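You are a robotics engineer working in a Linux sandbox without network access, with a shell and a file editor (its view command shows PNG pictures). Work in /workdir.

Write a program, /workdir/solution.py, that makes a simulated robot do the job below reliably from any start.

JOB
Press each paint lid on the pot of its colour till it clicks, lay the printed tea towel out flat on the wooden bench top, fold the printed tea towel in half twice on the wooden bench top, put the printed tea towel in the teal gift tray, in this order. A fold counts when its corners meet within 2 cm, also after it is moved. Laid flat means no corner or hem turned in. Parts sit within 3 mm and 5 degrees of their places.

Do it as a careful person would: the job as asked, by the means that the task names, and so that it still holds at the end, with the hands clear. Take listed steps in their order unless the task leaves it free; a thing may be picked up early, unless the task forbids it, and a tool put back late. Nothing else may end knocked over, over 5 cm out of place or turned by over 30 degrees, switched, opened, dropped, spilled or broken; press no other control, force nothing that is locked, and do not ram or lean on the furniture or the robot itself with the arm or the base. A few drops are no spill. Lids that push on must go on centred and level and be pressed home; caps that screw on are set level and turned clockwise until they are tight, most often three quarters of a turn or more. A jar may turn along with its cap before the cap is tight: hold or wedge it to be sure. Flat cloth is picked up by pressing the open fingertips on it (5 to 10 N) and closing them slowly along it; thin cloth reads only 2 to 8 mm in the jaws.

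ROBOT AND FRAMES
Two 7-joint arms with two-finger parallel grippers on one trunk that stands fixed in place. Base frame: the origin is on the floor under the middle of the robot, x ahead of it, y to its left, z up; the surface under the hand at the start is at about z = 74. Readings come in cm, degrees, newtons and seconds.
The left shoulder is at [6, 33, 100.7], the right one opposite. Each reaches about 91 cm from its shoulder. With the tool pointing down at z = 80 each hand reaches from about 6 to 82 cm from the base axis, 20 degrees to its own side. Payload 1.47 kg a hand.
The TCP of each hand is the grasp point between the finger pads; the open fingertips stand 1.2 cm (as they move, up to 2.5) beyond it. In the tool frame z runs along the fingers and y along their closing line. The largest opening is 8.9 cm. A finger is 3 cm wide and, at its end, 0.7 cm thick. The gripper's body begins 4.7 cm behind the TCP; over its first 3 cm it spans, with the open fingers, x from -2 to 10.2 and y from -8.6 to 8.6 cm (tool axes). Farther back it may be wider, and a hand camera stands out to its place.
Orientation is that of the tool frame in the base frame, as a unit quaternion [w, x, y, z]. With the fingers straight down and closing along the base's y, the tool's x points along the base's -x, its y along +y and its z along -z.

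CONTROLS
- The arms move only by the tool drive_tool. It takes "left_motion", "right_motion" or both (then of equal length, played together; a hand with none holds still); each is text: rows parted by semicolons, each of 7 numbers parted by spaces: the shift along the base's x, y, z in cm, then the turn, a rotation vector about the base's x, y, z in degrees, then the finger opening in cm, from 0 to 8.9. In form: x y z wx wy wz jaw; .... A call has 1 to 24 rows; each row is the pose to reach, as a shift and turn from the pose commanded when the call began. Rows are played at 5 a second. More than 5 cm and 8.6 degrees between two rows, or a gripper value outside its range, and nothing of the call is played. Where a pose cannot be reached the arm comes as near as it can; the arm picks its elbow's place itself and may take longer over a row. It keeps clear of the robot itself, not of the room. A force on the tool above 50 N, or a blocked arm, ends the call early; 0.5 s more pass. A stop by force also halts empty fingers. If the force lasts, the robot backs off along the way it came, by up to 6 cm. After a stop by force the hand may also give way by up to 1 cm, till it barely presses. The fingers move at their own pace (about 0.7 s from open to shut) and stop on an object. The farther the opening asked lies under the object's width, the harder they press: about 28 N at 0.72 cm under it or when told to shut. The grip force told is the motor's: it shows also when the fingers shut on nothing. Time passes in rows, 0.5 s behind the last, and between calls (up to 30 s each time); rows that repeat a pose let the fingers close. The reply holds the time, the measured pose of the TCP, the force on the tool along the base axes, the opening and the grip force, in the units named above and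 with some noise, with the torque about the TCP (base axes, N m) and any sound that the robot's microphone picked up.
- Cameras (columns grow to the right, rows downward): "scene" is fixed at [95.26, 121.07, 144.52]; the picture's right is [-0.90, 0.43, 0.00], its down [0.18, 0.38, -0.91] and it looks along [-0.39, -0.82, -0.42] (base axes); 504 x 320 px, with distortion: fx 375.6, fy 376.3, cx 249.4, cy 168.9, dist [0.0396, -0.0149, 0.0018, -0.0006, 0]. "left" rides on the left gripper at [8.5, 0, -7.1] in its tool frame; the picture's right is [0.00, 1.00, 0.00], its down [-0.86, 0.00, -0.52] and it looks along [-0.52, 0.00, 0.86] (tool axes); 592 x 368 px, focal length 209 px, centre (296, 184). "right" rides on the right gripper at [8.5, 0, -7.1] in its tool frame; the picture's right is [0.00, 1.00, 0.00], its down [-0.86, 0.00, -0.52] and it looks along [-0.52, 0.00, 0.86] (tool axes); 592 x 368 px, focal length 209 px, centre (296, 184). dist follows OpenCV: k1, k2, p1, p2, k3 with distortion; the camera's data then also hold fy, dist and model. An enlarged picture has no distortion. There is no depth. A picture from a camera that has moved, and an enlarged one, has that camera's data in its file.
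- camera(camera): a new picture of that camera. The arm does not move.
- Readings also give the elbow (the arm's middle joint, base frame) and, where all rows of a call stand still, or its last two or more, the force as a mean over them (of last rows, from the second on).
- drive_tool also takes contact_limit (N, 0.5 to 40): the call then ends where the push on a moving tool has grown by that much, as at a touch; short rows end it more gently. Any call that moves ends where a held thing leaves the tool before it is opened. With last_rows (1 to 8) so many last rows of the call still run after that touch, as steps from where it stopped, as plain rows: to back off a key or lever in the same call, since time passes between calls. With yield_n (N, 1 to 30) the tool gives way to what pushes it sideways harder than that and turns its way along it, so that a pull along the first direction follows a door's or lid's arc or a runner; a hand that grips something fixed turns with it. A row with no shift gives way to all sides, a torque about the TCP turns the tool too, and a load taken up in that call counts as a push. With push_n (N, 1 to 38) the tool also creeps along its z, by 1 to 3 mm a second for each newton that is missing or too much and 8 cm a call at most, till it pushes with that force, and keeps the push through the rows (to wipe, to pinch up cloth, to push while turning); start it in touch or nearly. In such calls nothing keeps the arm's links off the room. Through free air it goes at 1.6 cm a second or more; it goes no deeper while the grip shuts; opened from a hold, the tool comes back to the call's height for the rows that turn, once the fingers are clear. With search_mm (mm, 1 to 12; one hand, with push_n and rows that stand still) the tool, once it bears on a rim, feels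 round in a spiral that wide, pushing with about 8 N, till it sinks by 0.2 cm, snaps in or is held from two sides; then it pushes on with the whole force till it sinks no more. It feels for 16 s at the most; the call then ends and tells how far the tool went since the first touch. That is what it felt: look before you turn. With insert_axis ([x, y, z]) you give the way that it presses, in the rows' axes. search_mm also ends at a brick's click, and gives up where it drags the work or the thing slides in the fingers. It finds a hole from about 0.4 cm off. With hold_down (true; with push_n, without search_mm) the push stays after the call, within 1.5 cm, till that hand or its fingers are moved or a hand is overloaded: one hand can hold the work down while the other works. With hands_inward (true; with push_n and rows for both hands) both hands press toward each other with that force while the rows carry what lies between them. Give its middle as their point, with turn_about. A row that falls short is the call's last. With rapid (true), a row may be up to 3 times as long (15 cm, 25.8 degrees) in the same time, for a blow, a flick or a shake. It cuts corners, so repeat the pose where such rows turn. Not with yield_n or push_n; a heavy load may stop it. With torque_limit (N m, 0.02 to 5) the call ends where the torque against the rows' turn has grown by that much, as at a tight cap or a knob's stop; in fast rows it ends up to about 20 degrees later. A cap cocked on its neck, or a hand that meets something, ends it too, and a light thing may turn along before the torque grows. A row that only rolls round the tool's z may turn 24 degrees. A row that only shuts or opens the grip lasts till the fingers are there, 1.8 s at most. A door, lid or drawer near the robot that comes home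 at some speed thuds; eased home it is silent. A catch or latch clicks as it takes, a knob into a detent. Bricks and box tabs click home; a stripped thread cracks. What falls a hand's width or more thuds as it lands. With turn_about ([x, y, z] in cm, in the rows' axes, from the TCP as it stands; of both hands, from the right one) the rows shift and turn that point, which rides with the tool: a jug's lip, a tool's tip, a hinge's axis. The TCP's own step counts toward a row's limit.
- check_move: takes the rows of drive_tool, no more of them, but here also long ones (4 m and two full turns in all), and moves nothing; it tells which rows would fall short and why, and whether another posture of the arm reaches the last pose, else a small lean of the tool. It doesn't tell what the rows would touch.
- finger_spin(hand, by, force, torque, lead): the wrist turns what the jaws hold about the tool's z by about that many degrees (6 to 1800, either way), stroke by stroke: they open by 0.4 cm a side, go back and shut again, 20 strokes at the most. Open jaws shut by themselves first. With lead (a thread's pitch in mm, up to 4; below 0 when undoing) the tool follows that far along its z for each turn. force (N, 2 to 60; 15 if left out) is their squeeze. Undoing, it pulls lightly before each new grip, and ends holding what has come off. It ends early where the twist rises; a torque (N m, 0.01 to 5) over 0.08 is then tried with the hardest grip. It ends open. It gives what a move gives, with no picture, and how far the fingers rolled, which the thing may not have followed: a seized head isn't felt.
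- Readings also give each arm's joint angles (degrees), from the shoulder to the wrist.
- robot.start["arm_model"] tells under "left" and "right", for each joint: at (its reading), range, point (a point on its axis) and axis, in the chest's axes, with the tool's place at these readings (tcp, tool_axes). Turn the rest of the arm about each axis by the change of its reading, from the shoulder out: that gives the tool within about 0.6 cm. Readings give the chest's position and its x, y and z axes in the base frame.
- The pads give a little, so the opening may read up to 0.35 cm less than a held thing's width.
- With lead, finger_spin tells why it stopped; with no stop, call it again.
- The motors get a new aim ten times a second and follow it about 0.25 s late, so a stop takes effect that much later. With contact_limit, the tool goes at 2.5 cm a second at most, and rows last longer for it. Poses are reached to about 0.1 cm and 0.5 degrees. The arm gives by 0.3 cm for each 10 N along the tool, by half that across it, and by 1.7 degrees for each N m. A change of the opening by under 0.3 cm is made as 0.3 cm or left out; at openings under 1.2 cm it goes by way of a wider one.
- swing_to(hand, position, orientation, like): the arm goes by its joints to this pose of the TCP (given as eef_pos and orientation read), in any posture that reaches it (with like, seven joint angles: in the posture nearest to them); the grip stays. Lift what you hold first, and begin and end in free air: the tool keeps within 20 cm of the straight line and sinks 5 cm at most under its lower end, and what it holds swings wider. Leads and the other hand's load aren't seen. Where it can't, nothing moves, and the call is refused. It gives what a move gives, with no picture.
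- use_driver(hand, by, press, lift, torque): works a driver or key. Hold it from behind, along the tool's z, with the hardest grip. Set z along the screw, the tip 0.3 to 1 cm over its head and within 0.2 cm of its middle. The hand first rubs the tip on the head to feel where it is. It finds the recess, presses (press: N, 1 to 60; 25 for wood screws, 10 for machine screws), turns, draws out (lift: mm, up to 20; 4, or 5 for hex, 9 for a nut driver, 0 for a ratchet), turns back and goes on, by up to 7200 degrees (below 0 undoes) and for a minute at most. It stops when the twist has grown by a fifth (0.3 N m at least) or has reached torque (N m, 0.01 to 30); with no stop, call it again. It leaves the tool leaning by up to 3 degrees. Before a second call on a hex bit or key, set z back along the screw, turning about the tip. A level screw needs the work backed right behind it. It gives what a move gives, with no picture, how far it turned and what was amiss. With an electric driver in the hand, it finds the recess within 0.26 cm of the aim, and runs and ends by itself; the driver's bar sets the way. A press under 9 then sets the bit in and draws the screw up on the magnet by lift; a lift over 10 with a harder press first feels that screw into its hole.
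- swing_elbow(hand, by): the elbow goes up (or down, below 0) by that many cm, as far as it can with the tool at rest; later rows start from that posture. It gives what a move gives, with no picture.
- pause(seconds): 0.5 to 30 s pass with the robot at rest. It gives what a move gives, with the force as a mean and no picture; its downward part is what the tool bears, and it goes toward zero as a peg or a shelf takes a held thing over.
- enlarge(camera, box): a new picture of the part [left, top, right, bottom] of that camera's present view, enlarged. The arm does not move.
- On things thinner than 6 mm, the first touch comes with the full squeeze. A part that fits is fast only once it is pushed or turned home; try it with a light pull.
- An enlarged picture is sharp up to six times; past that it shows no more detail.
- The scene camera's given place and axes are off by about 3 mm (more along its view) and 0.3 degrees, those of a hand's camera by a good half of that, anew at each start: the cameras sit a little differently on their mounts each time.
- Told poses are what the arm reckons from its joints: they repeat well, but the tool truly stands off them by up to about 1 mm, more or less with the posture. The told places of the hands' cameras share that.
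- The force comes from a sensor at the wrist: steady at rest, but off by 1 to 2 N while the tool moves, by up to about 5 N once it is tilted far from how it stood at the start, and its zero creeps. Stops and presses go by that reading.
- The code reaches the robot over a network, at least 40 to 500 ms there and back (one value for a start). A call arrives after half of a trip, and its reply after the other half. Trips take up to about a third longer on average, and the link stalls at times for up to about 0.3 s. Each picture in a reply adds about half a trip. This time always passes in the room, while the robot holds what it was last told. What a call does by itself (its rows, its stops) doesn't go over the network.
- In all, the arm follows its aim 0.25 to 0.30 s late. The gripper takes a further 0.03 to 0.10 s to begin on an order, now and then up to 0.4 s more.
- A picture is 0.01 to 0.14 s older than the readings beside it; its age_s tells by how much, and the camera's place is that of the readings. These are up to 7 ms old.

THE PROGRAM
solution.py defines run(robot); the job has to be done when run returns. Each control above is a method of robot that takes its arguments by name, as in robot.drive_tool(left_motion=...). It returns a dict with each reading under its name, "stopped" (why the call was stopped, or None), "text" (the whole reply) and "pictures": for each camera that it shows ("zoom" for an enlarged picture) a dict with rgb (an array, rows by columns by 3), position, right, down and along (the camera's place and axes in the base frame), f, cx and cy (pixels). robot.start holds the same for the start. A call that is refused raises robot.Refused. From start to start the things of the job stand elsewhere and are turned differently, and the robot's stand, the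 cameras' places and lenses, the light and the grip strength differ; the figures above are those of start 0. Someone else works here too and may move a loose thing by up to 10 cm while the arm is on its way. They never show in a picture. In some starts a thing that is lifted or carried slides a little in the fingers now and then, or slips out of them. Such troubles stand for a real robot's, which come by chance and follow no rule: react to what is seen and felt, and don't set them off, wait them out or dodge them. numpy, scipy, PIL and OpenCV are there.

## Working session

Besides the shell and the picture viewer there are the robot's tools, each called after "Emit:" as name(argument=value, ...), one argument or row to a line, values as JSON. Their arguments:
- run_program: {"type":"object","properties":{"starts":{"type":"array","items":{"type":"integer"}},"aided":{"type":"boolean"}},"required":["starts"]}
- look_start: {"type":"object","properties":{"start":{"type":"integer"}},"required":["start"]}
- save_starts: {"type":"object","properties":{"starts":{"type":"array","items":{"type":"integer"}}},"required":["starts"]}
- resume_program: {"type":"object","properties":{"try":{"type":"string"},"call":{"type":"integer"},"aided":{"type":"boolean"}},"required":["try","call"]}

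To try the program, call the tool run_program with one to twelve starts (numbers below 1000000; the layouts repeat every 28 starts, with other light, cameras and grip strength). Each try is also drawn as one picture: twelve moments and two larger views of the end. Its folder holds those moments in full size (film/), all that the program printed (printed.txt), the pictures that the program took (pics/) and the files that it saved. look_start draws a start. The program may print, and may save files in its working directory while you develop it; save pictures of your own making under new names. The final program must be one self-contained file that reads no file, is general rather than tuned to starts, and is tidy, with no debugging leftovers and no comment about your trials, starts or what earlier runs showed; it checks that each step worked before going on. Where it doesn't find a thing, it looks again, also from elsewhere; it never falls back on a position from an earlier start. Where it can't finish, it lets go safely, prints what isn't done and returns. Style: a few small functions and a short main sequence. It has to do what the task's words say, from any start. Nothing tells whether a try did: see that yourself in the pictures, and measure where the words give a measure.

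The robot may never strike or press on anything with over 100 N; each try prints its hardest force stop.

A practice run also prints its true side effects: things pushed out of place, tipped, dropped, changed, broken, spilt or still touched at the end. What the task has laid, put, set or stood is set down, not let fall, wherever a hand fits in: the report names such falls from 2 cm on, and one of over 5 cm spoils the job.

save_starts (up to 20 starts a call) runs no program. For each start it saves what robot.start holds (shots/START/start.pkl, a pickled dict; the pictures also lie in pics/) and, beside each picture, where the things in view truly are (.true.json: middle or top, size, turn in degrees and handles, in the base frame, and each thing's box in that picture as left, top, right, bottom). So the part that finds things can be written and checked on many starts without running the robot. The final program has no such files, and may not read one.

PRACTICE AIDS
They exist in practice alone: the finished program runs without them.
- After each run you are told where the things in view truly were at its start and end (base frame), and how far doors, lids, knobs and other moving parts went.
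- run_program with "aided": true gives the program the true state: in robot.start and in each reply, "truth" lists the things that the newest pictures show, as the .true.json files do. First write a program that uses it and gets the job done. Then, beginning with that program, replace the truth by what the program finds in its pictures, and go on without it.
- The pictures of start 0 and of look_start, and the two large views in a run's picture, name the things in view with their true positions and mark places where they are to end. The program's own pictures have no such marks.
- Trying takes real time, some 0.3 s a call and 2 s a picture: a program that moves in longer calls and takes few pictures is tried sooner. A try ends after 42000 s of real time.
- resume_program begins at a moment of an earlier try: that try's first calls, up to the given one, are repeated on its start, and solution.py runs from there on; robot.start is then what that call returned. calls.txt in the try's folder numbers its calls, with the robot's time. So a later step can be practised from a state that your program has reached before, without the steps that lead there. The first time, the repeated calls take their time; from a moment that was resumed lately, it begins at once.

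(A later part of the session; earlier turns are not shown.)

```bash
cd /workdir; cat src/cloth.py
```

```text
X, Y = np.eye(2)
FACING = {"left": 270.0, "right": 90.0}
CROSSWISE = {"left": 180.0, "right": 90.0}
BITES, GAP, HEM, INSET, FINGER = (3.0, 3.4, 3.8), 1.2, 2.1, 1.5, 0.7
LAYER, HALF_LAYER, TRAY_FLOOR = 0.13, 0.05, 0.4
LET_FALL = (1.3, 0, 0), (2, 0, 0), (2.7, 0, 0.1), (3.4, 0, 0.3), (3.4, 0, 0.8), (3.4, 0, 2), (3.4, 0, 3.2)
PAT_DOWN = (1.3, 0, 0), (2.3, 0, 0.5), (3.4, 0, 0.9), (3.4, 0, 0.9), (2.4, 1, 0.8), (1.4, 2, 0.2), (1.4, 2, 0), (1.4, 2, 1), (1.4, 2, 5.5)
LEAVE = (1.3, 0, 0), (2, 0, 0), (2.5, 0, 0.3), (2.5, 0, 1.5), (2.5, 0, 3.2)
FOLD_GAP = 2.0
PROBES = 4.5, 2.2, 1.8, 1.4, 1.0, 0.6
Bite = collections.namedtuple("Bite", "xy out yaw")
Pile = collections.namedtuple("Pile", "thickness level depth gap force")
Edge = collections.namedtuple("Edge", "way pile insets yaws")
SINGLE, DOUBLE, FOURFOLD = Pile(LAYER, 0.4, 3.0, GAP, 6), Pile(0.22, 1.1, 3.2, GAP, 9.5), Pile(0.43, 1.1, 2.8, GAP, 13.5)
LOOSE_EDGES = [Edge(way, SINGLE, (inset, 2.5), (270, yaw)) for way, yaw in ((90, 90), (22, 270)) for inset in (2.5, 4.5)]
NEAR_EDGE = Edge(90, SINGLE, (INSET, INSET), (270, 90))
LEFT_EDGE = Edge(0, DOUBLE, (INSET, 2.8), (270, 270))
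LAST_FOLD = Edge(0, FOURFOLD, (3.0, 3.0), (270, 270))


def way_of(ends):
    """The way from an edge's right end, which is given last, to its left one."""
    return unit(ends[0] - ends[1])


def raised(p, by):
    return p + vec(0, 0, by, 0, 0, 0)


def level_reach(hand, p, limit=63.8):
    """The pose, leaning as far as it takes to reach it, but so that both fingertips stay on one level."""
    way = toward(p[3]) * np.sign(toward(p[3]) @ (p[:2] - SHOULDER[hand][:2]))
    p = p.copy()
    for _ in range(15):
        if stretch(hand, p) > limit and way @ unit(p[:2] - SHOULDER[hand][:2]) > 0.3:
            p += vec(0, 0, 0.04, 0, *(2 * way))
    return reachable(hand, p, limit + 0.4)


def levelled(poses, limit=63.8):
    """The poses within reach; a right hand that stands before the left one leans along with it, so that the wrists keep apart."""
    leaning = {h: level_reach(h, p, limit) for h, p in poses.items()}
    if len(poses) == 2 and poses["left"][0] > poses["right"][0] + 8:
        leaning["right"] = level_reach("right", poses["right"] + leaning["left"] - poses["left"], limit)
    return leaning


def abreast(middle, height, span, yaws=FACING, across=Y):
    """Poses for both hands; across points from the right one to the left one."""
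    return {h: reachable(h, pose(middle + SIDE[h] * across * span / 2, TOP + height, yaws[h] + heading(across) - 90)) for h in HANDS}


def over(hand, xy, height, yaw=180.0):
    return {hand: reachable(hand, pose(xy, TOP + height, yaw))}


def apart(bot):
    return norm(bot.pose("left")[:3] - bot.pose("right")[:3])


def carry(bot, *stations, **options):
    """Takes the hands through the stations and makes sure that they got there."""
    if any(p[2] < TOP + 15 and norm(p[4:]) > 56 for station in stations for p in station.values()):
        raise Setback("a place is out of reach")
    stopped = bot.follow({h: [s[h] for s in stations] for h in stations[0]}, **options)["stopped"]
    if stopped or bot.misses(stations[-1]):
        raise Setback(stopped or "a hand fell short")


def visit(bot, station, **options):
    """Takes empty hands as near as they get to a place to look from, if need be in a fresh posture."""
    for _ in range(2):
        if bot.follow({h: [p] for h, p in station.items()}, **options)["stopped"] or not bot.misses(station):
            return
        for h in station:
            bot.relax(h)


class Bench:
    """The bench's near edge, the tray, and the middle of the free lane to the right of it."""

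    def __init__(self, bot):
        self.bot = bot
        for xy in ((48, 25), (40, 40), (55, 30), (45, 15)):
            self.post = over("left", xy, 42)
            visit(bot, self.post, jaw=OPEN)
            pic = bot.look("left")
            if self.find_tray(pic):
                break
        else:
            raise Setback("the tray is not to be seen")
        self.post = over("left", (48, max(25, self.tray[1] + 2)), 42)
        self.lane = np.clip(0, self.tray[1] - 45, self.tray[1] - 39)
        scene = Scene(pic, TOP, ((10, self.lane - 5), (60, self.lane + 22)))
        self.edge = np.median(scene.xy[np.argmax(ndi.binary_opening(scene.wood, iterations=3) | scene.cloth, 0), 0, 0])
        self.area = vec(self.edge, self.lane - 27), vec(self.edge + 76, self.tray[1] + 24)

    def find_tray(self, *pics):
        """The tray is what shows teal both on the level of its rim and on that of its foot."""
        levels = [(Scene(pic, TOP), Scene(pic, TOP + TRAY_HEIGHT)) for pic in pics]
        teal = ndi.binary_opening(np.any([foot.teal & rim.teal for foot, rim in levels], 0), iterations=2)
        if not teal.any():
            return False
        middle, size, angle = cv2.minAreaRect(np.float32(levels[0][0].xy[largest(ndi.binary_dilation(teal, iterations=20), teal) & teal]))
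        log("TRAYSEEN", vec(*middle), vec(*size), angle, TRUTH.get("towel tray", {}).get("top"), TRUTH.get("towel tray", {}).get("yaw"))
        if abs(np.sort(size) - TRAY_SIZE).max() > 2.5:
            return False
        self.tray, self.tray_way = vec(*middle), toward(nearest_turn(angle + 90 * (size[1] > size[0]), 90, 180))
        return True

    def beyond_wall(self, xy):
        return (abs((xy - self.tray) @ np.array([right_of(self.tray_way), self.tray_way]).T) - TRAY_SIZE / 2).max(-1)

    def holds(self, scene):
        """Whether the towel lies within the tray's walls."""
        return np.percentile(self.beyond_wall(scene.points()), 99) < 0.5

    def free(self, xy, margin):
        """Whether these places keep that far from the bench's edge and the tray's walls."""
        return (abs(self.beyond_wall(xy)) > margin) & (xy > self.area[0] + margin - (2.5, 0)).all(-1)

    def has_room(self, bite, opening):
        middle, half = bite.xy + bite.out * opening / 2, toward(bite.yaw + 90) * (opening / 2 + 0.3)
        return self.free(np.linspace(middle - half, middle + half), 1.9).all()

    def see(self, hand, around=None, radius=9, height=0.2, plain=0.0):
        if around is None:
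            return Scene(self.bot.look(hand), TOP + height, self.area)
        return Scene(self.bot.look(hand), TOP + height, (np.maximum(around - radius, self.area[0]), around + radius), 0.1 if radius < 15 else 0.2, plain)

    def overview(self):
        visit(self.bot, self.post | over("right", (self.edge + 27, self.lane - 6.5), 38, 90), jaw=OPEN)
        for h in HANDS:
            self.bot.relax(h)
        self.find_tray(self.bot.look("left"))
        return self.see("right")

    def close_view(self, xy):
        visit(self.bot, over("left", self.bot.pose("left")[:2] + 12 * Y, 22, self.bot.pose("left")[3]))
        visit(self.bot, self.post | over("right", xy + 3 * X, 22), jaw=OPEN)
        self.find_tray(self.bot.look("left"))
        scene = self.see("right", height=0.5)
        log("FOLDED", vec(*cv2.minAreaRect(np.float32(scene.points()))[1]), scene.area(), TW())
        return scene

    def tray_view(self):
        visit(self.bot, over("right", self.bot.pose("right")[:2] - 8 * Y, 16, self.bot.pose("right")[3]))
        visit(self.bot, over("left", self.tray, 26, 90) | over("right", (self.edge + 20, self.tray[1] - 45), 24), jaw=OPEN)
        scene = Scene(self.bot.look("left"), TOP + 0.9, (self.tray - 18, self.tray + 18), 0.1)
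        log("INTRAY", self.tray, vec(*cv2.minAreaRect(np.float32(scene.points()))[0]), vec(*cv2.minAreaRect(np.float32(scene.points()))[1]), scene.area(), TW())
        return scene

    def ends_below(self, guesses, side, height, radius=9):
        """Each hand's close view of its end of an edge."""
        return np.array([self.see(h, guesses[i], radius, height, 0.01).ends(way_of(guesses), side)[i] for i, h in enumerate(HANDS)])


def above(bites, height):
    return levelled({h: pose(bite.xy, TOP + height, bite.yaw) for h, bite in bites.items()})


def finger_loads(bot, hand, unloaded, spread):
    """The sum of the forces on the two fingertips, and by how much the outer one bears more."""
    force, torque = np.split(bot.wrench(hand) - unloaded, 2)
    torque = 100 * torque - np.cross(TIP * pointing(bot.pose(hand)), force)
    return force[2], 2 * torque[:2] @ right_of(spread) / max(spread @ spread, 1)


def stroke(bot, bites, jaws, thickness, base, force, heights=(8, 3.5, 1.5), balanced=False):
    """One fingertip holds the cloth down at the bite, while the other one, farther out and that much lower, goes through these openings."""
    def touching(h, jaw):
        slope = drops[h] / (max(jaw, 0 if jaws[-1] else 3) + FINGER)
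        height = bases[h] + drops[h] - slope * (jaw + FINGER) / 2
        return pose(bites[h].xy + bites[h].out * jaw / 2, TOP + height, bites[h].yaw, -bites[h].out * np.degrees(slope))

    def at(jaw):
        return {h: advance(touching(h, jaw) + leans[h], TIP - tip_length(jaw)) for h in bites}

    bases, drops = dict.fromkeys(bites, base + 0.05), {h: 1.2 * thickness * norm(bite.out) for h, bite in bites.items()}
    hardest = {h: max((raised(touching(h, jaw), 2) for jaw in jaws), key=lambda p: stretch(h, p)) for h in bites}
    leans = {h: p - hardest[h] for h, p in levelled(hardest).items()}
    carry(bot, *({h: reachable(h, raised(p, z), 64.2) for h, p in at(jaws[0]).items()} for z in heights), jaw=jaws[0])
    unloaded, now = {h: bot.wrench(h) for h in bites}, at(jaws[0])
    carry(bot, now, step=0.4)
    for _ in range(8):
        loads = {h: finger_loads(bot, h, unloaded[h], bite.out * (jaws[0] + FINGER)) for h, bite in bites.items()}
        log("LOAD", *[vec(*loads[h], drops[h], bases[h]) for h in bites])
        if all(press - balanced * abs(excess) > 0.6 * force for press, excess in loads.values()):
            break
        for h, (press, excess) in loads.items():
            tilt = -0.09 * np.clip(excess / press, -1, 1) if balanced and press > 3 else 0
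            drops[h] += tilt
            bases[h] += np.clip((press - force) / 20, -force / 25, 0.6) - tilt / 2
        bot.play({h: [[*motion(now[h], p), jaws[0]]] for h, p in at(jaws[0]).items()})
        now = at(jaws[0])
    log("PRESS")
    if max(loads.values())[0] > 35:
        raise Setback("the fingers stand on something")
    bot.play({h: [[*motion(now[h], at(jaw)[h]), jaw] for jaw in jaws] for h in bites})
    if balanced:
        log("AFTER", *[vec(*finger_loads(bot, h, unloaded[h], bite.out * (jaws[-1] + FINGER))) for h, bite in bites.items()])


def pinch(bot, bench, bites, opening, thickness, base=0.0, force=7):
    """Ploughs the cloth up against the inner fingertip and lifts it. Returns whether the fingers hold any."""
    if not all(bench.has_room(bite, opening) for bite in bites.values()):
        raise Setback("no room for the fingers")
    stroke(bot, bites, (*np.arange(opening, 1.3, -0.5), 0), thickness, base, force)
    bot.follow({h: [p] for h, p in above(bites, 2.7 + thickness).items()}, step=1.5)
    return all(0.15 < bot.width(h) < 2.5 for h in bites)


def release(bot, outs, steps):
    """Opens outward only, so that the hem between the fingers falls that way; steps give opening, advance and rise."""
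    rows = {}
    for h, out in outs.items():
        way, back = rotation(bot.pose(h)).apply([[0, 1, 0], [0, 0, -1]])
        way, back = way * np.sign(way[:2] @ out), back if back[0] < 0 else vec(0, 0, 1)
        rows[h] = [[*(way * jaw / 2 + vec(*out, 0) * ahead + back * max(rise, -way[2] * jaw)), 0, 0, 0, jaw] for jaw, ahead, rise in steps]
    bot.play(rows)


def grip_spots(bench, scene, hand):
    points = scene.xy[ndi.distance_transform_edt(scene.cloth) * scene.cell > 2.6]
    return points[bench.free(points, 5.2) & (abs(norm(points - SHOULDER[hand][:2]) - 49) < 29) & (SIDE[hand] * (points[:, 1] - bench.lane) > -20)]


def take_at(bot, bench, hand, spot, across, outward):
    yaw = heading(spot - SHOULDER[hand][:2]) + 180
    if stretch(hand, pose(spot, TOP + 3)) < 63.8:
        yaw = nearest_turn(heading(across) + 90, 180, 180)
    out = toward(nearest_turn(yaw + 90, heading(outward), 180))
    for opening, *touch in ((4.0, 0, 0.3, 7), (6.0, 0.25, 0, 12)):
        if pinch(bot, bench, {hand: Bite(spot - out * opening / 2, out, yaw)}, opening, *touch):
            return
    raise Setback("the fingers did not get the towel")


def take_anywhere(bot, bench, scene, hand, away_from):
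    """Pinches the top layer as far from that point as the hand can."""
    spots = grip_spots(bench, scene, hand)
    if not len(spots):
        raise Setback("the towel is out of reach")
    spot = spots[np.argmax(norm(spots - away_from))]
    take_at(bot, bench, hand, spot, spot - away_from, spot - scene.points().mean(0))
    log("PINCHED", hand, bot.width(hand))


def take_corner(bot, bench, hand, corner, depth, yaw):
    bite = Bite(corner.xy + corner.short * INSET + corner.long * depth, -corner.long, nearest_turn(heading(corner.short), yaw, 180))
    return bench.has_room(bite, depth + GAP) and pinch(bot, bench, {hand: bite}, depth + GAP, LAYER)


def drop_end(bot, hand):
    carry(bot, over(hand, bot.pose(hand), 2.5, bot.pose(hand)[3]), step=3)
    bot.play({hand: [[0, 0, rise, 0, 0, 0, 3.5] for rise in (0, 3, 7)]})


def fetch(bot, bench):
    """The left hand brings the towel into the lane. Returns the right hand's view of it and where it was let go."""
    for offset in (8, -12, 24):
        visit(bot, over("left", bench.tray + (15, offset), 30, 270) | over("right", (bench.edge + 22, bench.lane - 32), 30, 90))
        scene = bench.see("left", height=2)
        if len(grip_spots(bench, scene, "left")):
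            break
    take_anywhere(bot, bench, scene, "left", scene.points().mean(0) + (10, 10))
    end = vec(bench.edge + 50, bench.lane + 22)
    carry(bot, over("left", bot.pose("left")[:2] - (4, 4), 36), over("left", (bench.edge + 5, bench.lane + 2), 46))
    carry(bot, over("left", end, 8), step=3.5)
    drop_end(bot, "left")
    visit(bot, bench.post | over("right", (bench.edge + 20, bench.lane + 3), 23, 90), jaw=OPEN)
    bot.relax("right")
    scene = bench.see("right")
    log("FETCHED", TW())
    return scene, end


def trail(bot, bench, scene, away_from):
    """The right hand drags the towel up over the bench's edge, so that a corner comes last. Returns how far it went."""
    start, end = vec(bench.edge - 5, min(bench.lane + 10, 0)), vec(bench.edge + 57, bench.lane - 13)
    take_anywhere(bot, bench, scene, "right", away_from)
    carry(bot, over("right", bot.pose("right"), 15), over("right", (bench.edge + 13, bench.lane), 50), over("right", start, 58))
    carry(bot, over("right", start, 44), over("right", (start + end) / 2, 20), over("right", end, 8), over("right", end - (17, 9), 17), step=4.2)
    bot.relax("right")
    return start, end


def take_tip(bot, bench, start, end):
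    """The left hand takes the trailing corner, if that is far enough from the right one. Returns how far."""
    for depth in BITES:
        carry(bot, over("left", start + (17, 0), 23, 270), jaw=OPEN)
< truncated lines 294-407 >
..., 0.4), step=2)
            if bench.see(HANDS[far], hold.ends[far], 12).cover(hold.ends[far] - 2 * X, 4) > 0.06:
                return False
        else:
            carry(bot, hold.lifted(0, 2.5), hold.lifted(0, 6.5), step=2)
            if not 0.29 < bot.width("left") < 0.85:
                return False
        return min(map(bot.width, HANDS)) > 0.15
    return False


def take_edge(bot, bench, scene, edge):
    """Lifts all layers of the edge by its two ends."""
    hold = Hold(edge, scene.ends(scene.axis(toward(edge.way))))
    for deeper in (0, 0.4, 0.8):
        carry(bot, above({h: bite._replace(xy=bite.xy + (hold.depth - 1.2) * bite.out) for h, bite in hold.bites.items()}, 10), jaw=OPEN)
        hold = Hold(edge, bench.ends_below(hold.ends, -1, edge.pile.level), deeper)
        log("ENDS", round(edge.pile.thickness / 0.11), deeper, *hold.ends, TW())
        if not hold.possible(bench):
            raise Setback("the edge is out of shape")
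        held = close_on(bot, bench, hold)
        log("HELD", held, *[bot.width(h) for h in HANDS], *[bot.pose(h)[:3] for h in HANDS], TW())
        if held:
            return hold
        carry(bot, hold.lifted(-0.3, 2), hold.lifted(-0.5, 0.3 + edge.pile.thickness), step=1.5)
        release(bot, {h: bite.out for h, bite in hold.bites.items()}, LET_FALL)
    raise Setback("the fingers did not get the whole edge")


def set_down(bot, goal, out):
    carry(bot, *({h: p + vec(*(-back * out), rise, 0, 0, 0) for h, p in goal.items()} for back, rise in ((2, 3), (0, 1.2), (0, 0.4), (0, 0))), step=2.5)


def comb_out(bot, bench, yaws, span):
    """Hangs the towel in front of the bench, draws it up over the edge and lays it down at full length."""
    length, tail = LONG - HEM, vec(max(bench.edge + 4, 27), bench.lane + max(0, 31 - span) / 2)
    too_far = norm(tail + (LONG, span / 2) - SHOULDER["left"][:2]) - 80
    tail[1] += np.clip(too_far, 0, 2)
    way = toward(np.clip(1.5 * (too_far - 4), 0, 4.5))
    grip = span, yaws, -right_of(way)
    front, end = tail - way * (tail[0] - bench.edge + 5), tail + way * length
    carry(bot, abreast(front + (15, 2), 30, span - 1, {h: (bot.pose(h)[3] + yaws[h]) / 2 for h in HANDS}), abreast(front, LONG + 2, *grip))
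    carry(bot, *(abreast(xy, z, *grip) for xy, z in ((front, LONG - 10), (front + 31 * way, 7), (end - 6 * way, 4))), step=3.8)
    set_down(bot, {h: p - vec(*(2.7 * way), 0, 0, 0, 0) for h, p in abreast(end + 2.7 * way, 0.85, *grip).items()}, way)
    release(bot, dict.fromkeys(HANDS, way), PAT_DOWN)
    log("COMBED", tail, TW())


def loose_edge(bench, scene):
    """A short edge that the hands can take, with an end that the print shows to be a corner."""
    for edge in LOOSE_EDGES if scene.area() > 0.62 * LONG * SHORT else ():
        across = scene.axis(toward(edge.way))
        ends = scene.ends(across)
        known = any(norm(c.xy - end) < 3 and abs(c.short @ across) > 0.8 for c in scene.corners(0.6) for end in ends)
        if known and Hold(edge, ends).possible(bench):
            return edge


def spread(bot, bench, scene, edge):
    """Combs the towel out by this loose edge, or else by a short edge that is first found in the heap."""
    if edge:
        take_edge(bot, bench, scene, edge)
        yaws = dict(zip(HANDS, edge.yaws))
        comb_out(bot, bench, yaws, pull_taut(bot, bench, yaws, SHORT - sum(edge.insets))[0])
    else:
        take_ear(bot, bench, take_diagonal(bot, bench, scene))
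        span, twist = pull_taut(bot, bench, CROSSWISE, SHORT - 2)
        comb_out(bot, bench, FACING | {"left": 90 if twist < 0 and span > 25 else 270}, span)


def flatten(bot, bench):
    """Returns the view of the flat towel, if it comes to that."""
    passes = 0
    for turn in range(25):
        scene = bench.overview()
        edge = passes < 3 and loose_edge(bench, scene)
        log("VIEW_flat", turn, scene.lies_flat(), edge and edge.way, scene.cloth.sum() * 0.04 / 1680, TW(), [(np.round(c.xy, 1).tolist(), round(c.flaw, 2)) for c in scene.corners(1)])
        if passes and scene.lies_flat() and Hold(NEAR_EDGE, scene.ends(scene.axis(Y))).possible(bench):
            return scene
        LATE(bot)
        if bot.time_left() < 0:
            break
        passes = passes + 1 if edge else 0
        try:
            spread(bot, bench, scene, edge)
        except Setback as trouble:
            log("SETBACK", trouble, [f.name for f in _tb.extract_tb(trouble.__traceback__)][1:])
            let_go(bot, bench)
            passes *= 3


def turn_over(bot, bench, scene, edge, low, high, arc):
    """Lifts the edge toward the opposite one, whose middle is first drawn within these bounds. Returns the hold and the ends of the lower half."""
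    ends = scene.ends(scene.axis(toward(edge.way)), 1)
    across, hold = way_of(ends), take_edge(bot, bench, scene, edge)
    ends += ends.mean(0).clip(low, high) - ends.mean(0)
    carry(bot, *(hold.poses(ends.mean(0) - right_of(across) * back, across, side, height) for back, height, side in arc), step=2.8)
    ends = bench.ends_below(ends, 1, edge.pile.level, 8.5)
    log("TAILS", *ends, norm(ends[0] - ends[1]) - hold.length, TW())
    if abs(norm(ends[0] - ends[1]) - hold.length) > 3:
        raise Setback("the lower half is out of shape")
    return hold, ends


def lay_on(bot, bench, hold, ends, goal):
    """Sets the ends of the held edge down at the goal, which moves along with the ends of the lower half if they slide ahead."""
    for last in (False, False, True):
        across, slid = way_of(goal), np.zeros(2)
        set_down(bot, hold.poses(goal.mean(0), across, 1, 0.9), right_of(across))
        with contextlib.suppress(Setback):
            slid = ((bench.ends_below(ends, 1, SINGLE.level, 6) - ends) @ right_of(across)).clip(0, 2.5)
        log("SLID", slid, TW())
        if last or max(slid) < 0.7:
            return goal.mean(0), across
        ends, goal = (points + np.outer(slid, right_of(across)) for points in (ends, goal))


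def fold_along(bot, bench, scene):
    """Turns the near half over onto the far one."""
    arc = (29, 26, 0), (22, 20.5, 0), (14, 13, 0)
    hold, ends = turn_over(bot, bench, scene, NEAR_EDGE, None, (max(bench.edge + 28, 55), bench.tray[1] - 40), arc)
    across = way_of(ends)
    goal = ends + np.outer((-0.2, 0.5), right_of(across)) - 0.5 * across
    carry(bot, hold.poses(goal.mean(0) - 6 * right_of(across), way_of(goal), 1, 7), step=2.8)
    middle, across = lay_on(bot, bench, hold, ends, goal)
    log("DOWN", *[bot.pose(h)[:3] for h in HANDS], TW())
    release(bot, dict.fromkeys(HANDS, right_of(across)), PAT_DOWN)
    carry(bot, hold.poses(middle, across, 1, 10))
    log("CORNERS 0", *ends, TW())
    return bench.close_view(middle - X * LONG / 4)


def fold_across(bot, bench, scene):
    """Turns the left half over onto the right one, corners on corners, and smooths its edge outward."""
    arc = (25, 13, 0), (16, 12, 0), (10, 9, 0.4), (6, 7, 0.7)
    hold, ends = turn_over(bot, bench, scene, LEFT_EDGE, (0, min(-14, bench.tray[1] - 38)), None, arc)
    across = way_of(ends)
    out = right_of(across)
    middle = ends[0] + (0.25 - hold.length / 2) * across + 0.4 * out
    set_down(bot, hold.poses(middle, across, 1, 0.9), out)
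    log("DOWN", *[bot.pose(h)[:3] for h in HANDS], TW())
    release(bot, dict.fromkeys(HANDS, out), LET_FALL)
    log("LOOSE", TW())
    stroke(bot, hold.bites_for(middle - 2.8 * out, across, 1), np.arange(1.3, 6, 0.5), -0.12, 0.55, 3.5, (4, 1.5))
    bot.play({h: [[0, 0, rise, 0, 0, 0, 6.2] for rise in (1, 3)] for h in HANDS})
    carry(bot, hold.poses(middle, across, 1, 6), hold.poses(middle, across, 1, 10))
    return bench.close_view(middle + Y * SHORT / 4)


def hang_over_tray(bot, bench, scene):
    """Lifts the folded towel by its last fold. Returns the hold and the place in the tray for the towel's middle."""
    hold, across = take_edge(bot, bench, scene, LAST_FOLD), bench.tray_way
    start, angle = hold.ends.mean(0), heading(way_of(hold.ends))
    along = (scene.points() - scene.ends(scene.axis(X)).mean(0)) @ toward(angle)
    middle = bench.tray - (np.percentile(along, (1, 99)).mean() + 0.4) * across
    way = (0, 0, 11), (0, 0.05, 17), (0.1, 0.3, 21), (0.5, 0.7, 22), (1, 1, 22)
    carry(bot, *(hold.poses(start + (middle + 6.5 * right_of(across) - start) * gone, toward(angle + (heading(across) - angle) * turned), -1, height)
                 for gone, turned, height in way), step=3.5)
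    log("HUNG", bot.width("left"), bot.width("right"), bot.force("left"), bot.force("right"), TW())
    return hold, middle


def put_in_tray(bot, bench, scene):
    hold, middle = hang_over_tray(bot, bench, scene)
    across, far = bench.tray_way, right_of(bench.tray_way)
    descent = (6.7, 18), (2.4, 13.7), (-8.6, 1.1), (-9.6, 1.1)
    carry(bot, *(hold.poses(middle + ahead * far, across, -1, height) for ahead, height in descent), step=1.5)
    release(bot, dict.fromkeys(HANDS, -far), LEAVE)
    carry(bot, *(hold.poses(middle - 9.6 * far, across, -1, height) for height in (5, 10)))
    return bench.tray_view()


def corner_below(bot, bench, hand, guess, ways, level, yaw):
    """The outline's corner as it is seen from straight above."""
    carry(bot, over(hand, guess + 7 * toward(yaw), 8, yaw), jaw=OPEN)
    corner = bench.see(hand, guess, 7, level + 0.4, 0.01).corner(*ways, guess)
    log("OUTLINE", corner, *ways, TW())
    return corner


def pile_heights(bot, hand, spots, level, yaw):
    """The heights at which the shut fingertips rest on these spots, up to the first one that lacks a layer.

    The arm gives outward as it presses, which is made up for."""
    now, heights = pose(spots[0], TOP + level + 3.5, yaw), []
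    carry(bot, {hand: raised(now, 2)}, jaw=0)
    carry(bot, {hand: now})
    for xy in spots:
        pressed = pose(xy - 0.2 * unit(xy - SHOULDER[hand][:2]), TOP + level - 0.05, yaw)
        hop = (now, 3.5), (now, 3.5), (xy, 3.5), (xy, 1.6), (xy, 0.7)
        path = *(pose(place, TOP + level + z, yaw) for place, z in hop[0 if heights else 3:]), pressed, pressed
        stopped, now = bot.play({hand: [[*motion(now, p), 0] for p in path]})["stopped"], pressed
        if stopped:
            raise Setback(stopped)
        heights.append(bot.pose(hand)[2] - TOP - level)
        if heights[-1] < max(heights[:2]) - HALF_LAYER:
            break
    bot.play({hand: [[0, 0, rise, 0, 0, 0, 0] for rise in (2, 5.5)]})
    return heights


def inner_edge(bot, bench, hand, start, out, level, yaw):
    """How far short of the outline the shortest layer ends, and how high the pile is where its hems lie on one another."""
    insets = [inset for inset in PROBES if bench.free(start + (FINGER - inset) * out, 1.9)]
    if len(insets) < 3:
        raise Setback("the corners lie against a wall")
    heights = pile_heights(bot, hand, start + np.outer(FINGER - vec(*insets), out), level, yaw)
    log("PROBES", out, np.round(heights, 3).tolist(), TW())
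    full = max(heights[:2])
    profile = [*zip(heights, insets), (full - 2 * HALF_LAYER, insets[-1] - 0.4)]
    low = next(i for i, (height, _) in enumerate(profile) if height < full - HALF_LAYER)
    return np.interp(full - HALF_LAYER, *zip(profile[low], profile[low - 1])) if low else insets[0], max(heights)


def corner_gap(bot, bench, hand, scene, hem, level):
    """How far apart the four corners lie: the outline shows the outermost ones, and the pile gets thinner where the innermost one ends."""
    ways = np.array([right_of(hem), hem])
    yaws = [nearest_turn(heading(way) + 90, 135, 180) for way in ways]
    corner, gaps, rims = corner_below(bot, bench, hand, scene.corner(*ways), ways, level, yaws[0]), np.zeros(2), np.zeros(2)
    for i in range(2):
        gaps[i], rims[i] = inner_edge(bot, bench, hand, corner - 1.8 * ways[1 - i], ways[i], level, yaws[i])
        if norm(gaps) > tolerance(bot):
            return norm(gaps)
    excess = rims.mean() - pile_heights(bot, hand, [scene.points().mean(0)], level, yaws[1])[0]
    moved = ways @ (corner_below(bot, bench, hand, corner, ways, level, yaws[1]) - corner)
    log("GAUGE", gaps, excess, moved, norm(gaps + (moved - 0.3).clip(0)), TW())
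    return max(norm(gaps + (moved - 0.3).clip(0)), 0 if 0.05 < excess < 0.16 else 3)


def tolerance(bot):
    """The gap between the corners that is let pass: wider as the time for another go runs out."""
    return np.interp(bot.time_left(), (0, 2500, 4000, 9000), (50, 3.2, 2.4, 1.95))


def checked(bot, gap):
    if gap > tolerance(bot):
        raise Setback("the corners lie about %.1f cm apart" % gap)
    return gap


def neat(bot, scene, layers):
    """Passes the view on if the pile shows its share of the towel's area and of its print."""
    log("NEAT", layers, len(scene.hearts), scene.area())
    if len(scene.hearts) < 16 // layers - 1 or not 0.93 < scene.area() * layers / (LONG * SHORT) < 1.17:
        checked(bot, 4)
    return scene


def let_go(bot, bench):
    """Lays down in the lane whatever the hands still hold, and lifts them clear."""
    for h in HANDS:
        bot.relax(h)
    holding = [h for h in HANDS if bot.jaw[h] == 0 and bot.width(h) > 0.08]
    if holding and max(bot.pose(h)[2] for h in holding) > TOP + 8:
        middle = np.mean([bot.pose(h)[:2] for h in HANDS], 0)
        spread = {h: (bot.pose(h)[:2] - middle) * min(1, 45 / apart(bot)) for h in HANDS}
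        bot.follow({h: [reachable(h, pose(vec(bench.edge + ahead, bench.lane + 3) + spread[h], TOP + height, bot.pose(h)[3]))
                        for ahead, height in ((16, 42), (36, 25), (36, 5))] for h in HANDS})
    bot.fingers(HANDS, 4)
    for h in sorted(HANDS, key=lambda h: -bot.pose(h)[0]):
        clear = raised(bot.pose(h), max(0, TOP + 14 - bot.pose(h)[2]))
        bot.go(h, *(reachable(h, clear + vec(0, SIDE[h] * aside, 0, 0, 0, 0)) for aside in (0, 10)))


def fold_and_pack(bot, bench, scene):
    """Returns how far apart the corners lay on the bench or lie in the tray, whichever is more."""
    scene = neat(bot, fold_along(bot, bench, scene), 2)
    scene = neat(bot, fold_across(bot, bench, scene), 4)
    log("JUDGE", TW())
    gap = checked(bot, corner_gap(bot, bench, "right", scene, scene.axis(X), 0))
    log("JUDGED", TW())
    scene = neat(bot, put_in_tray(bot, bench, scene), 4)
    if not bench.holds(scene):
        checked(bot, 10)
    return max(gap, checked(bot, corner_gap(bot, bench, "left", scene, scene.axis(Y), TRAY_FLOOR)))


def pack_towel(bot, bench):
    """Begins anew with the flat towel till the corners meet in the tray. Returns how far apart they lie, if it came to that."""
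    while bot.time_left() > 0 and (scene := flatten(bot, bench)):
        try:
            return fold_and_pack(bot, bench, scene)
        except Setback as trouble:
            log("SETBACK", trouble, [f.name for f in _tb.extract_tb(trouble.__traceback__)][1:], TW())
            print("Folding anew:", trouble)
            let_go(bot, bench)
```

Emit:
save_starts(
  starts=[669],
)

```text
shots/669: start.pkl, pics/000_scene.true.json, pics/000_right.true.json, pics/000_left.true.json
```

```bash
cd /workdir; sed -n 290,410p src/cloth.py
```

```text
def take_tip(bot, bench, start, end):
    """The left hand takes the trailing corner, if that is far enough from the right one. Returns how far."""
    for depth in BITES:
        carry(bot, over("left", start + (17, 0), 23, 270), jaw=OPEN)
        scene = bench.see("left", start + (17, -7), 22)
        if scene.area() < 10:
            return 0
        tip = scene.farthest(start - end)
        inward = unit(scene.points()[norm(scene.points() - tip) < 8].mean(0) - tip)
        seen = [c for c in scene.corners() if norm(c.xy - tip) < 4]
        log("TIP", depth, norm(tip - end), [(np.round(c.xy, 1).tolist(), round(c.flaw, 2)) for c in scene.corners(1)], bot.width("right"), DIST(bot.pose("right")), DIST(vec(*tip, TOP)))
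        if norm(tip - end) < 42:
            return 0
        if take_corner(bot, bench, "left", seen[0] if seen else Corner(tip - right_of(inward) * INSET, inward, right_of(inward), 1), depth, 240):
            return norm(tip - end)
    return 0


def take_diagonal(bot, bench, scene):
    """Returns a span that the hands can spread to."""
    scene, end = (scene, scene.points().mean(0) + (-4, 4)) if len(grip_spots(bench, scene, "right")) else fetch(bot, bench)
    for _ in range(4):
        start, end = trail(bot, bench, scene, end)
        length = take_tip(bot, bench, start, end)
        if length:
            return min(length - 2.5, 44)
        carry(bot, bench.post | over("right", end - (10, 0), 6), jaw={"left": OPEN})
        drop_end(bot, "right")
        scene = bench.overview()
    raise Setback("no two opposite corners found")


def lay_diagonal(bot, bench, span):
    """Laid down by its diagonal the towel shows its other corners. The right hand lets go."""
    near = vec(max(bench.edge + 6, 29), bench.lane + 20 - span / 2)
    carry(bot, abreast(near + (20, 0), 39, span, CROSSWISE), abreast(near + (36, 0), 37, span, CROSSWISE))
    carry(bot, *(abreast(near + (x, 0), z, span, CROSSWISE) for x, z in ((20, 20), (6, 7), (0, 4.5))), step=4)
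    bot.play({"right": [[0, 0, rise, 0, 0, 0, 3.5] for rise in (0, 3, 7)]})


def find_ear(bot, bench):
    """The corner next to the one in the left hand, if it lies open."""
    hold = bot.pose("left")[:2]
    carry(bot, over("right", hold + (24, -19), 24, 90), jaw=OPEN)
    scene = bench.see("right", hold + (28, -12), 22)
    points = scene.points()
    ear = points[np.argmax(points @ toward(25) - 3 * (norm(points - hold) - SHORT).clip(0))]
    short = unit(hold - ear)
    log("EARS", ear, norm(hold - ear), [(np.round(c.xy, 1).tolist(), round(c.flaw, 2), round(heading(c.short) - heading(short))) for c in scene.corners(1)], DIST(bot.pose("left")), DIST(vec(*ear, TOP)))
    seen = [c for c in scene.corners() if norm(c.xy - ear) < 6 and c.short @ short > 0.6]
    if norm(ear - hold) > 23 - 2 * bool(seen):
        return seen[0] if seen else Corner(ear, -right_of(short), short, 1)


def take_ear(bot, bench, span):
    """The right hand changes from the diagonal to the short edge."""
    for again in (False, True):
        if again:
            take_anywhere(bot, bench, bench.see("right"), "right", bot.pose("left")[:2])
        lay_diagonal(bot, bench, max(apart(bot), span - 3) if again else span)
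        for depth in BITES:
            ear = find_ear(bot, bench)
            if not ear:
                break
            if take_corner(bot, bench, "right", ear, depth, 160):
                return
    raise Setback("the fingers did not get the corner")


def pull_taut(bot, bench, yaws, limit):
    """Returns the span at which the held edge is taut, and how it twists the left hand."""
    middle, span = vec(bench.edge + 14, bench.lane + 2), np.clip(apart(bot), 23, 26)
    carry(bot, abreast(middle, 27, span, yaws))
    slack, twist = bot.force("left")[1], bot.state["left_ft_torque"][2]
    while span < limit and slack - bot.force("left")[1] < 4:
        span += 2.5 if span < 27 else 1.2
        carry(bot, abreast(middle, 27, span, yaws))
    log("NOTE U%.1f/%.1f/%.2f" % (span, slack - bot.force("left")[1], bot.state["left_ft_torque"][2] - twist))
    return min(span, limit, SHORT - 2 * INSET), bot.state["left_ft_torque"][2] - twist


class Hold:
    """The way both hands hold an edge of the towel, and where they have to be for any other place of it."""

    def __init__(self, edge, ends, deeper=0.0):
        self.edge, self.ends, self.depth = edge, ends, edge.pile.depth + deeper
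        self.length = norm(ends[0] - ends[1])
        self.bites = self.bites_for(ends.mean(0), way_of(ends), -1)
        self.opening = self.depth + edge.pile.gap

    def bites_for(self, middle, across, side):
        """Side is 1 or -1 for an edge that lies facing to the right or left of its way, and 0 for one that the towel hangs from."""
        out, turn = side * right_of(across), nearest_turn(heading(across), self.edge.way) - 90
        return {h: Bite(middle - out * self.depth + SIDE[h] * across * (self.length / 2 - inset), out, yaw + turn)
                for h, inset, yaw in zip(HANDS, self.edge.insets, self.edge.yaws)}

    def poses(self, middle, across, side, height):
        return {h: reachable(h, pose(bite.xy, TOP + height, bite.yaw), 62.2) for h, bite in self.bites_for(middle, across, side).items()}

    def lifted(self, back, height, flat=1):
        across = way_of(self.ends)
        return self.poses(self.ends.mean(0) + right_of(across) * back, across, -flat, height)

    def possible(self, bench):
        return (way_of(self.ends) @ toward(self.edge.way) > 0.85 and 15.5 < norm(self.bites["left"].xy - self.bites["right"].xy) < SHORT
                and all(bench.has_room(bite, self.opening) and 22.5 < norm(bite.xy - SHOULDER[h][:2]) < 77 for h, bite in self.bites.items()))


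def close_on(bot, bench, hold):
    """Returns whether all layers came up with the fingers."""
    pile, far = hold.edge.pile, np.argmax(hold.ends[:, 0])
    stroke(bot, hold.bites, (*np.arange(hold.opening, 1.3, -0.5), 0), pile.thickness, 0, pile.force, (5.5, 3, 1.5), pile is FOURFOLD)
    log("SHUT", *map(bot.width, HANDS), TW())
    with contextlib.suppress(Setback):
        if pile is SINGLE:
            carry(bot, above(hold.bites, 2.8), step=1.5)
        elif pile is DOUBLE:
            carry(bot, hold.lifted(0, 2.5), hold.lifted(7, 6.5, 0.4), step=2)
            if bench.see(HANDS[far], hold.ends[far], 12).cover(hold.ends[far] - 2 * X, 4) > 0.06:
                return False
        else:
```

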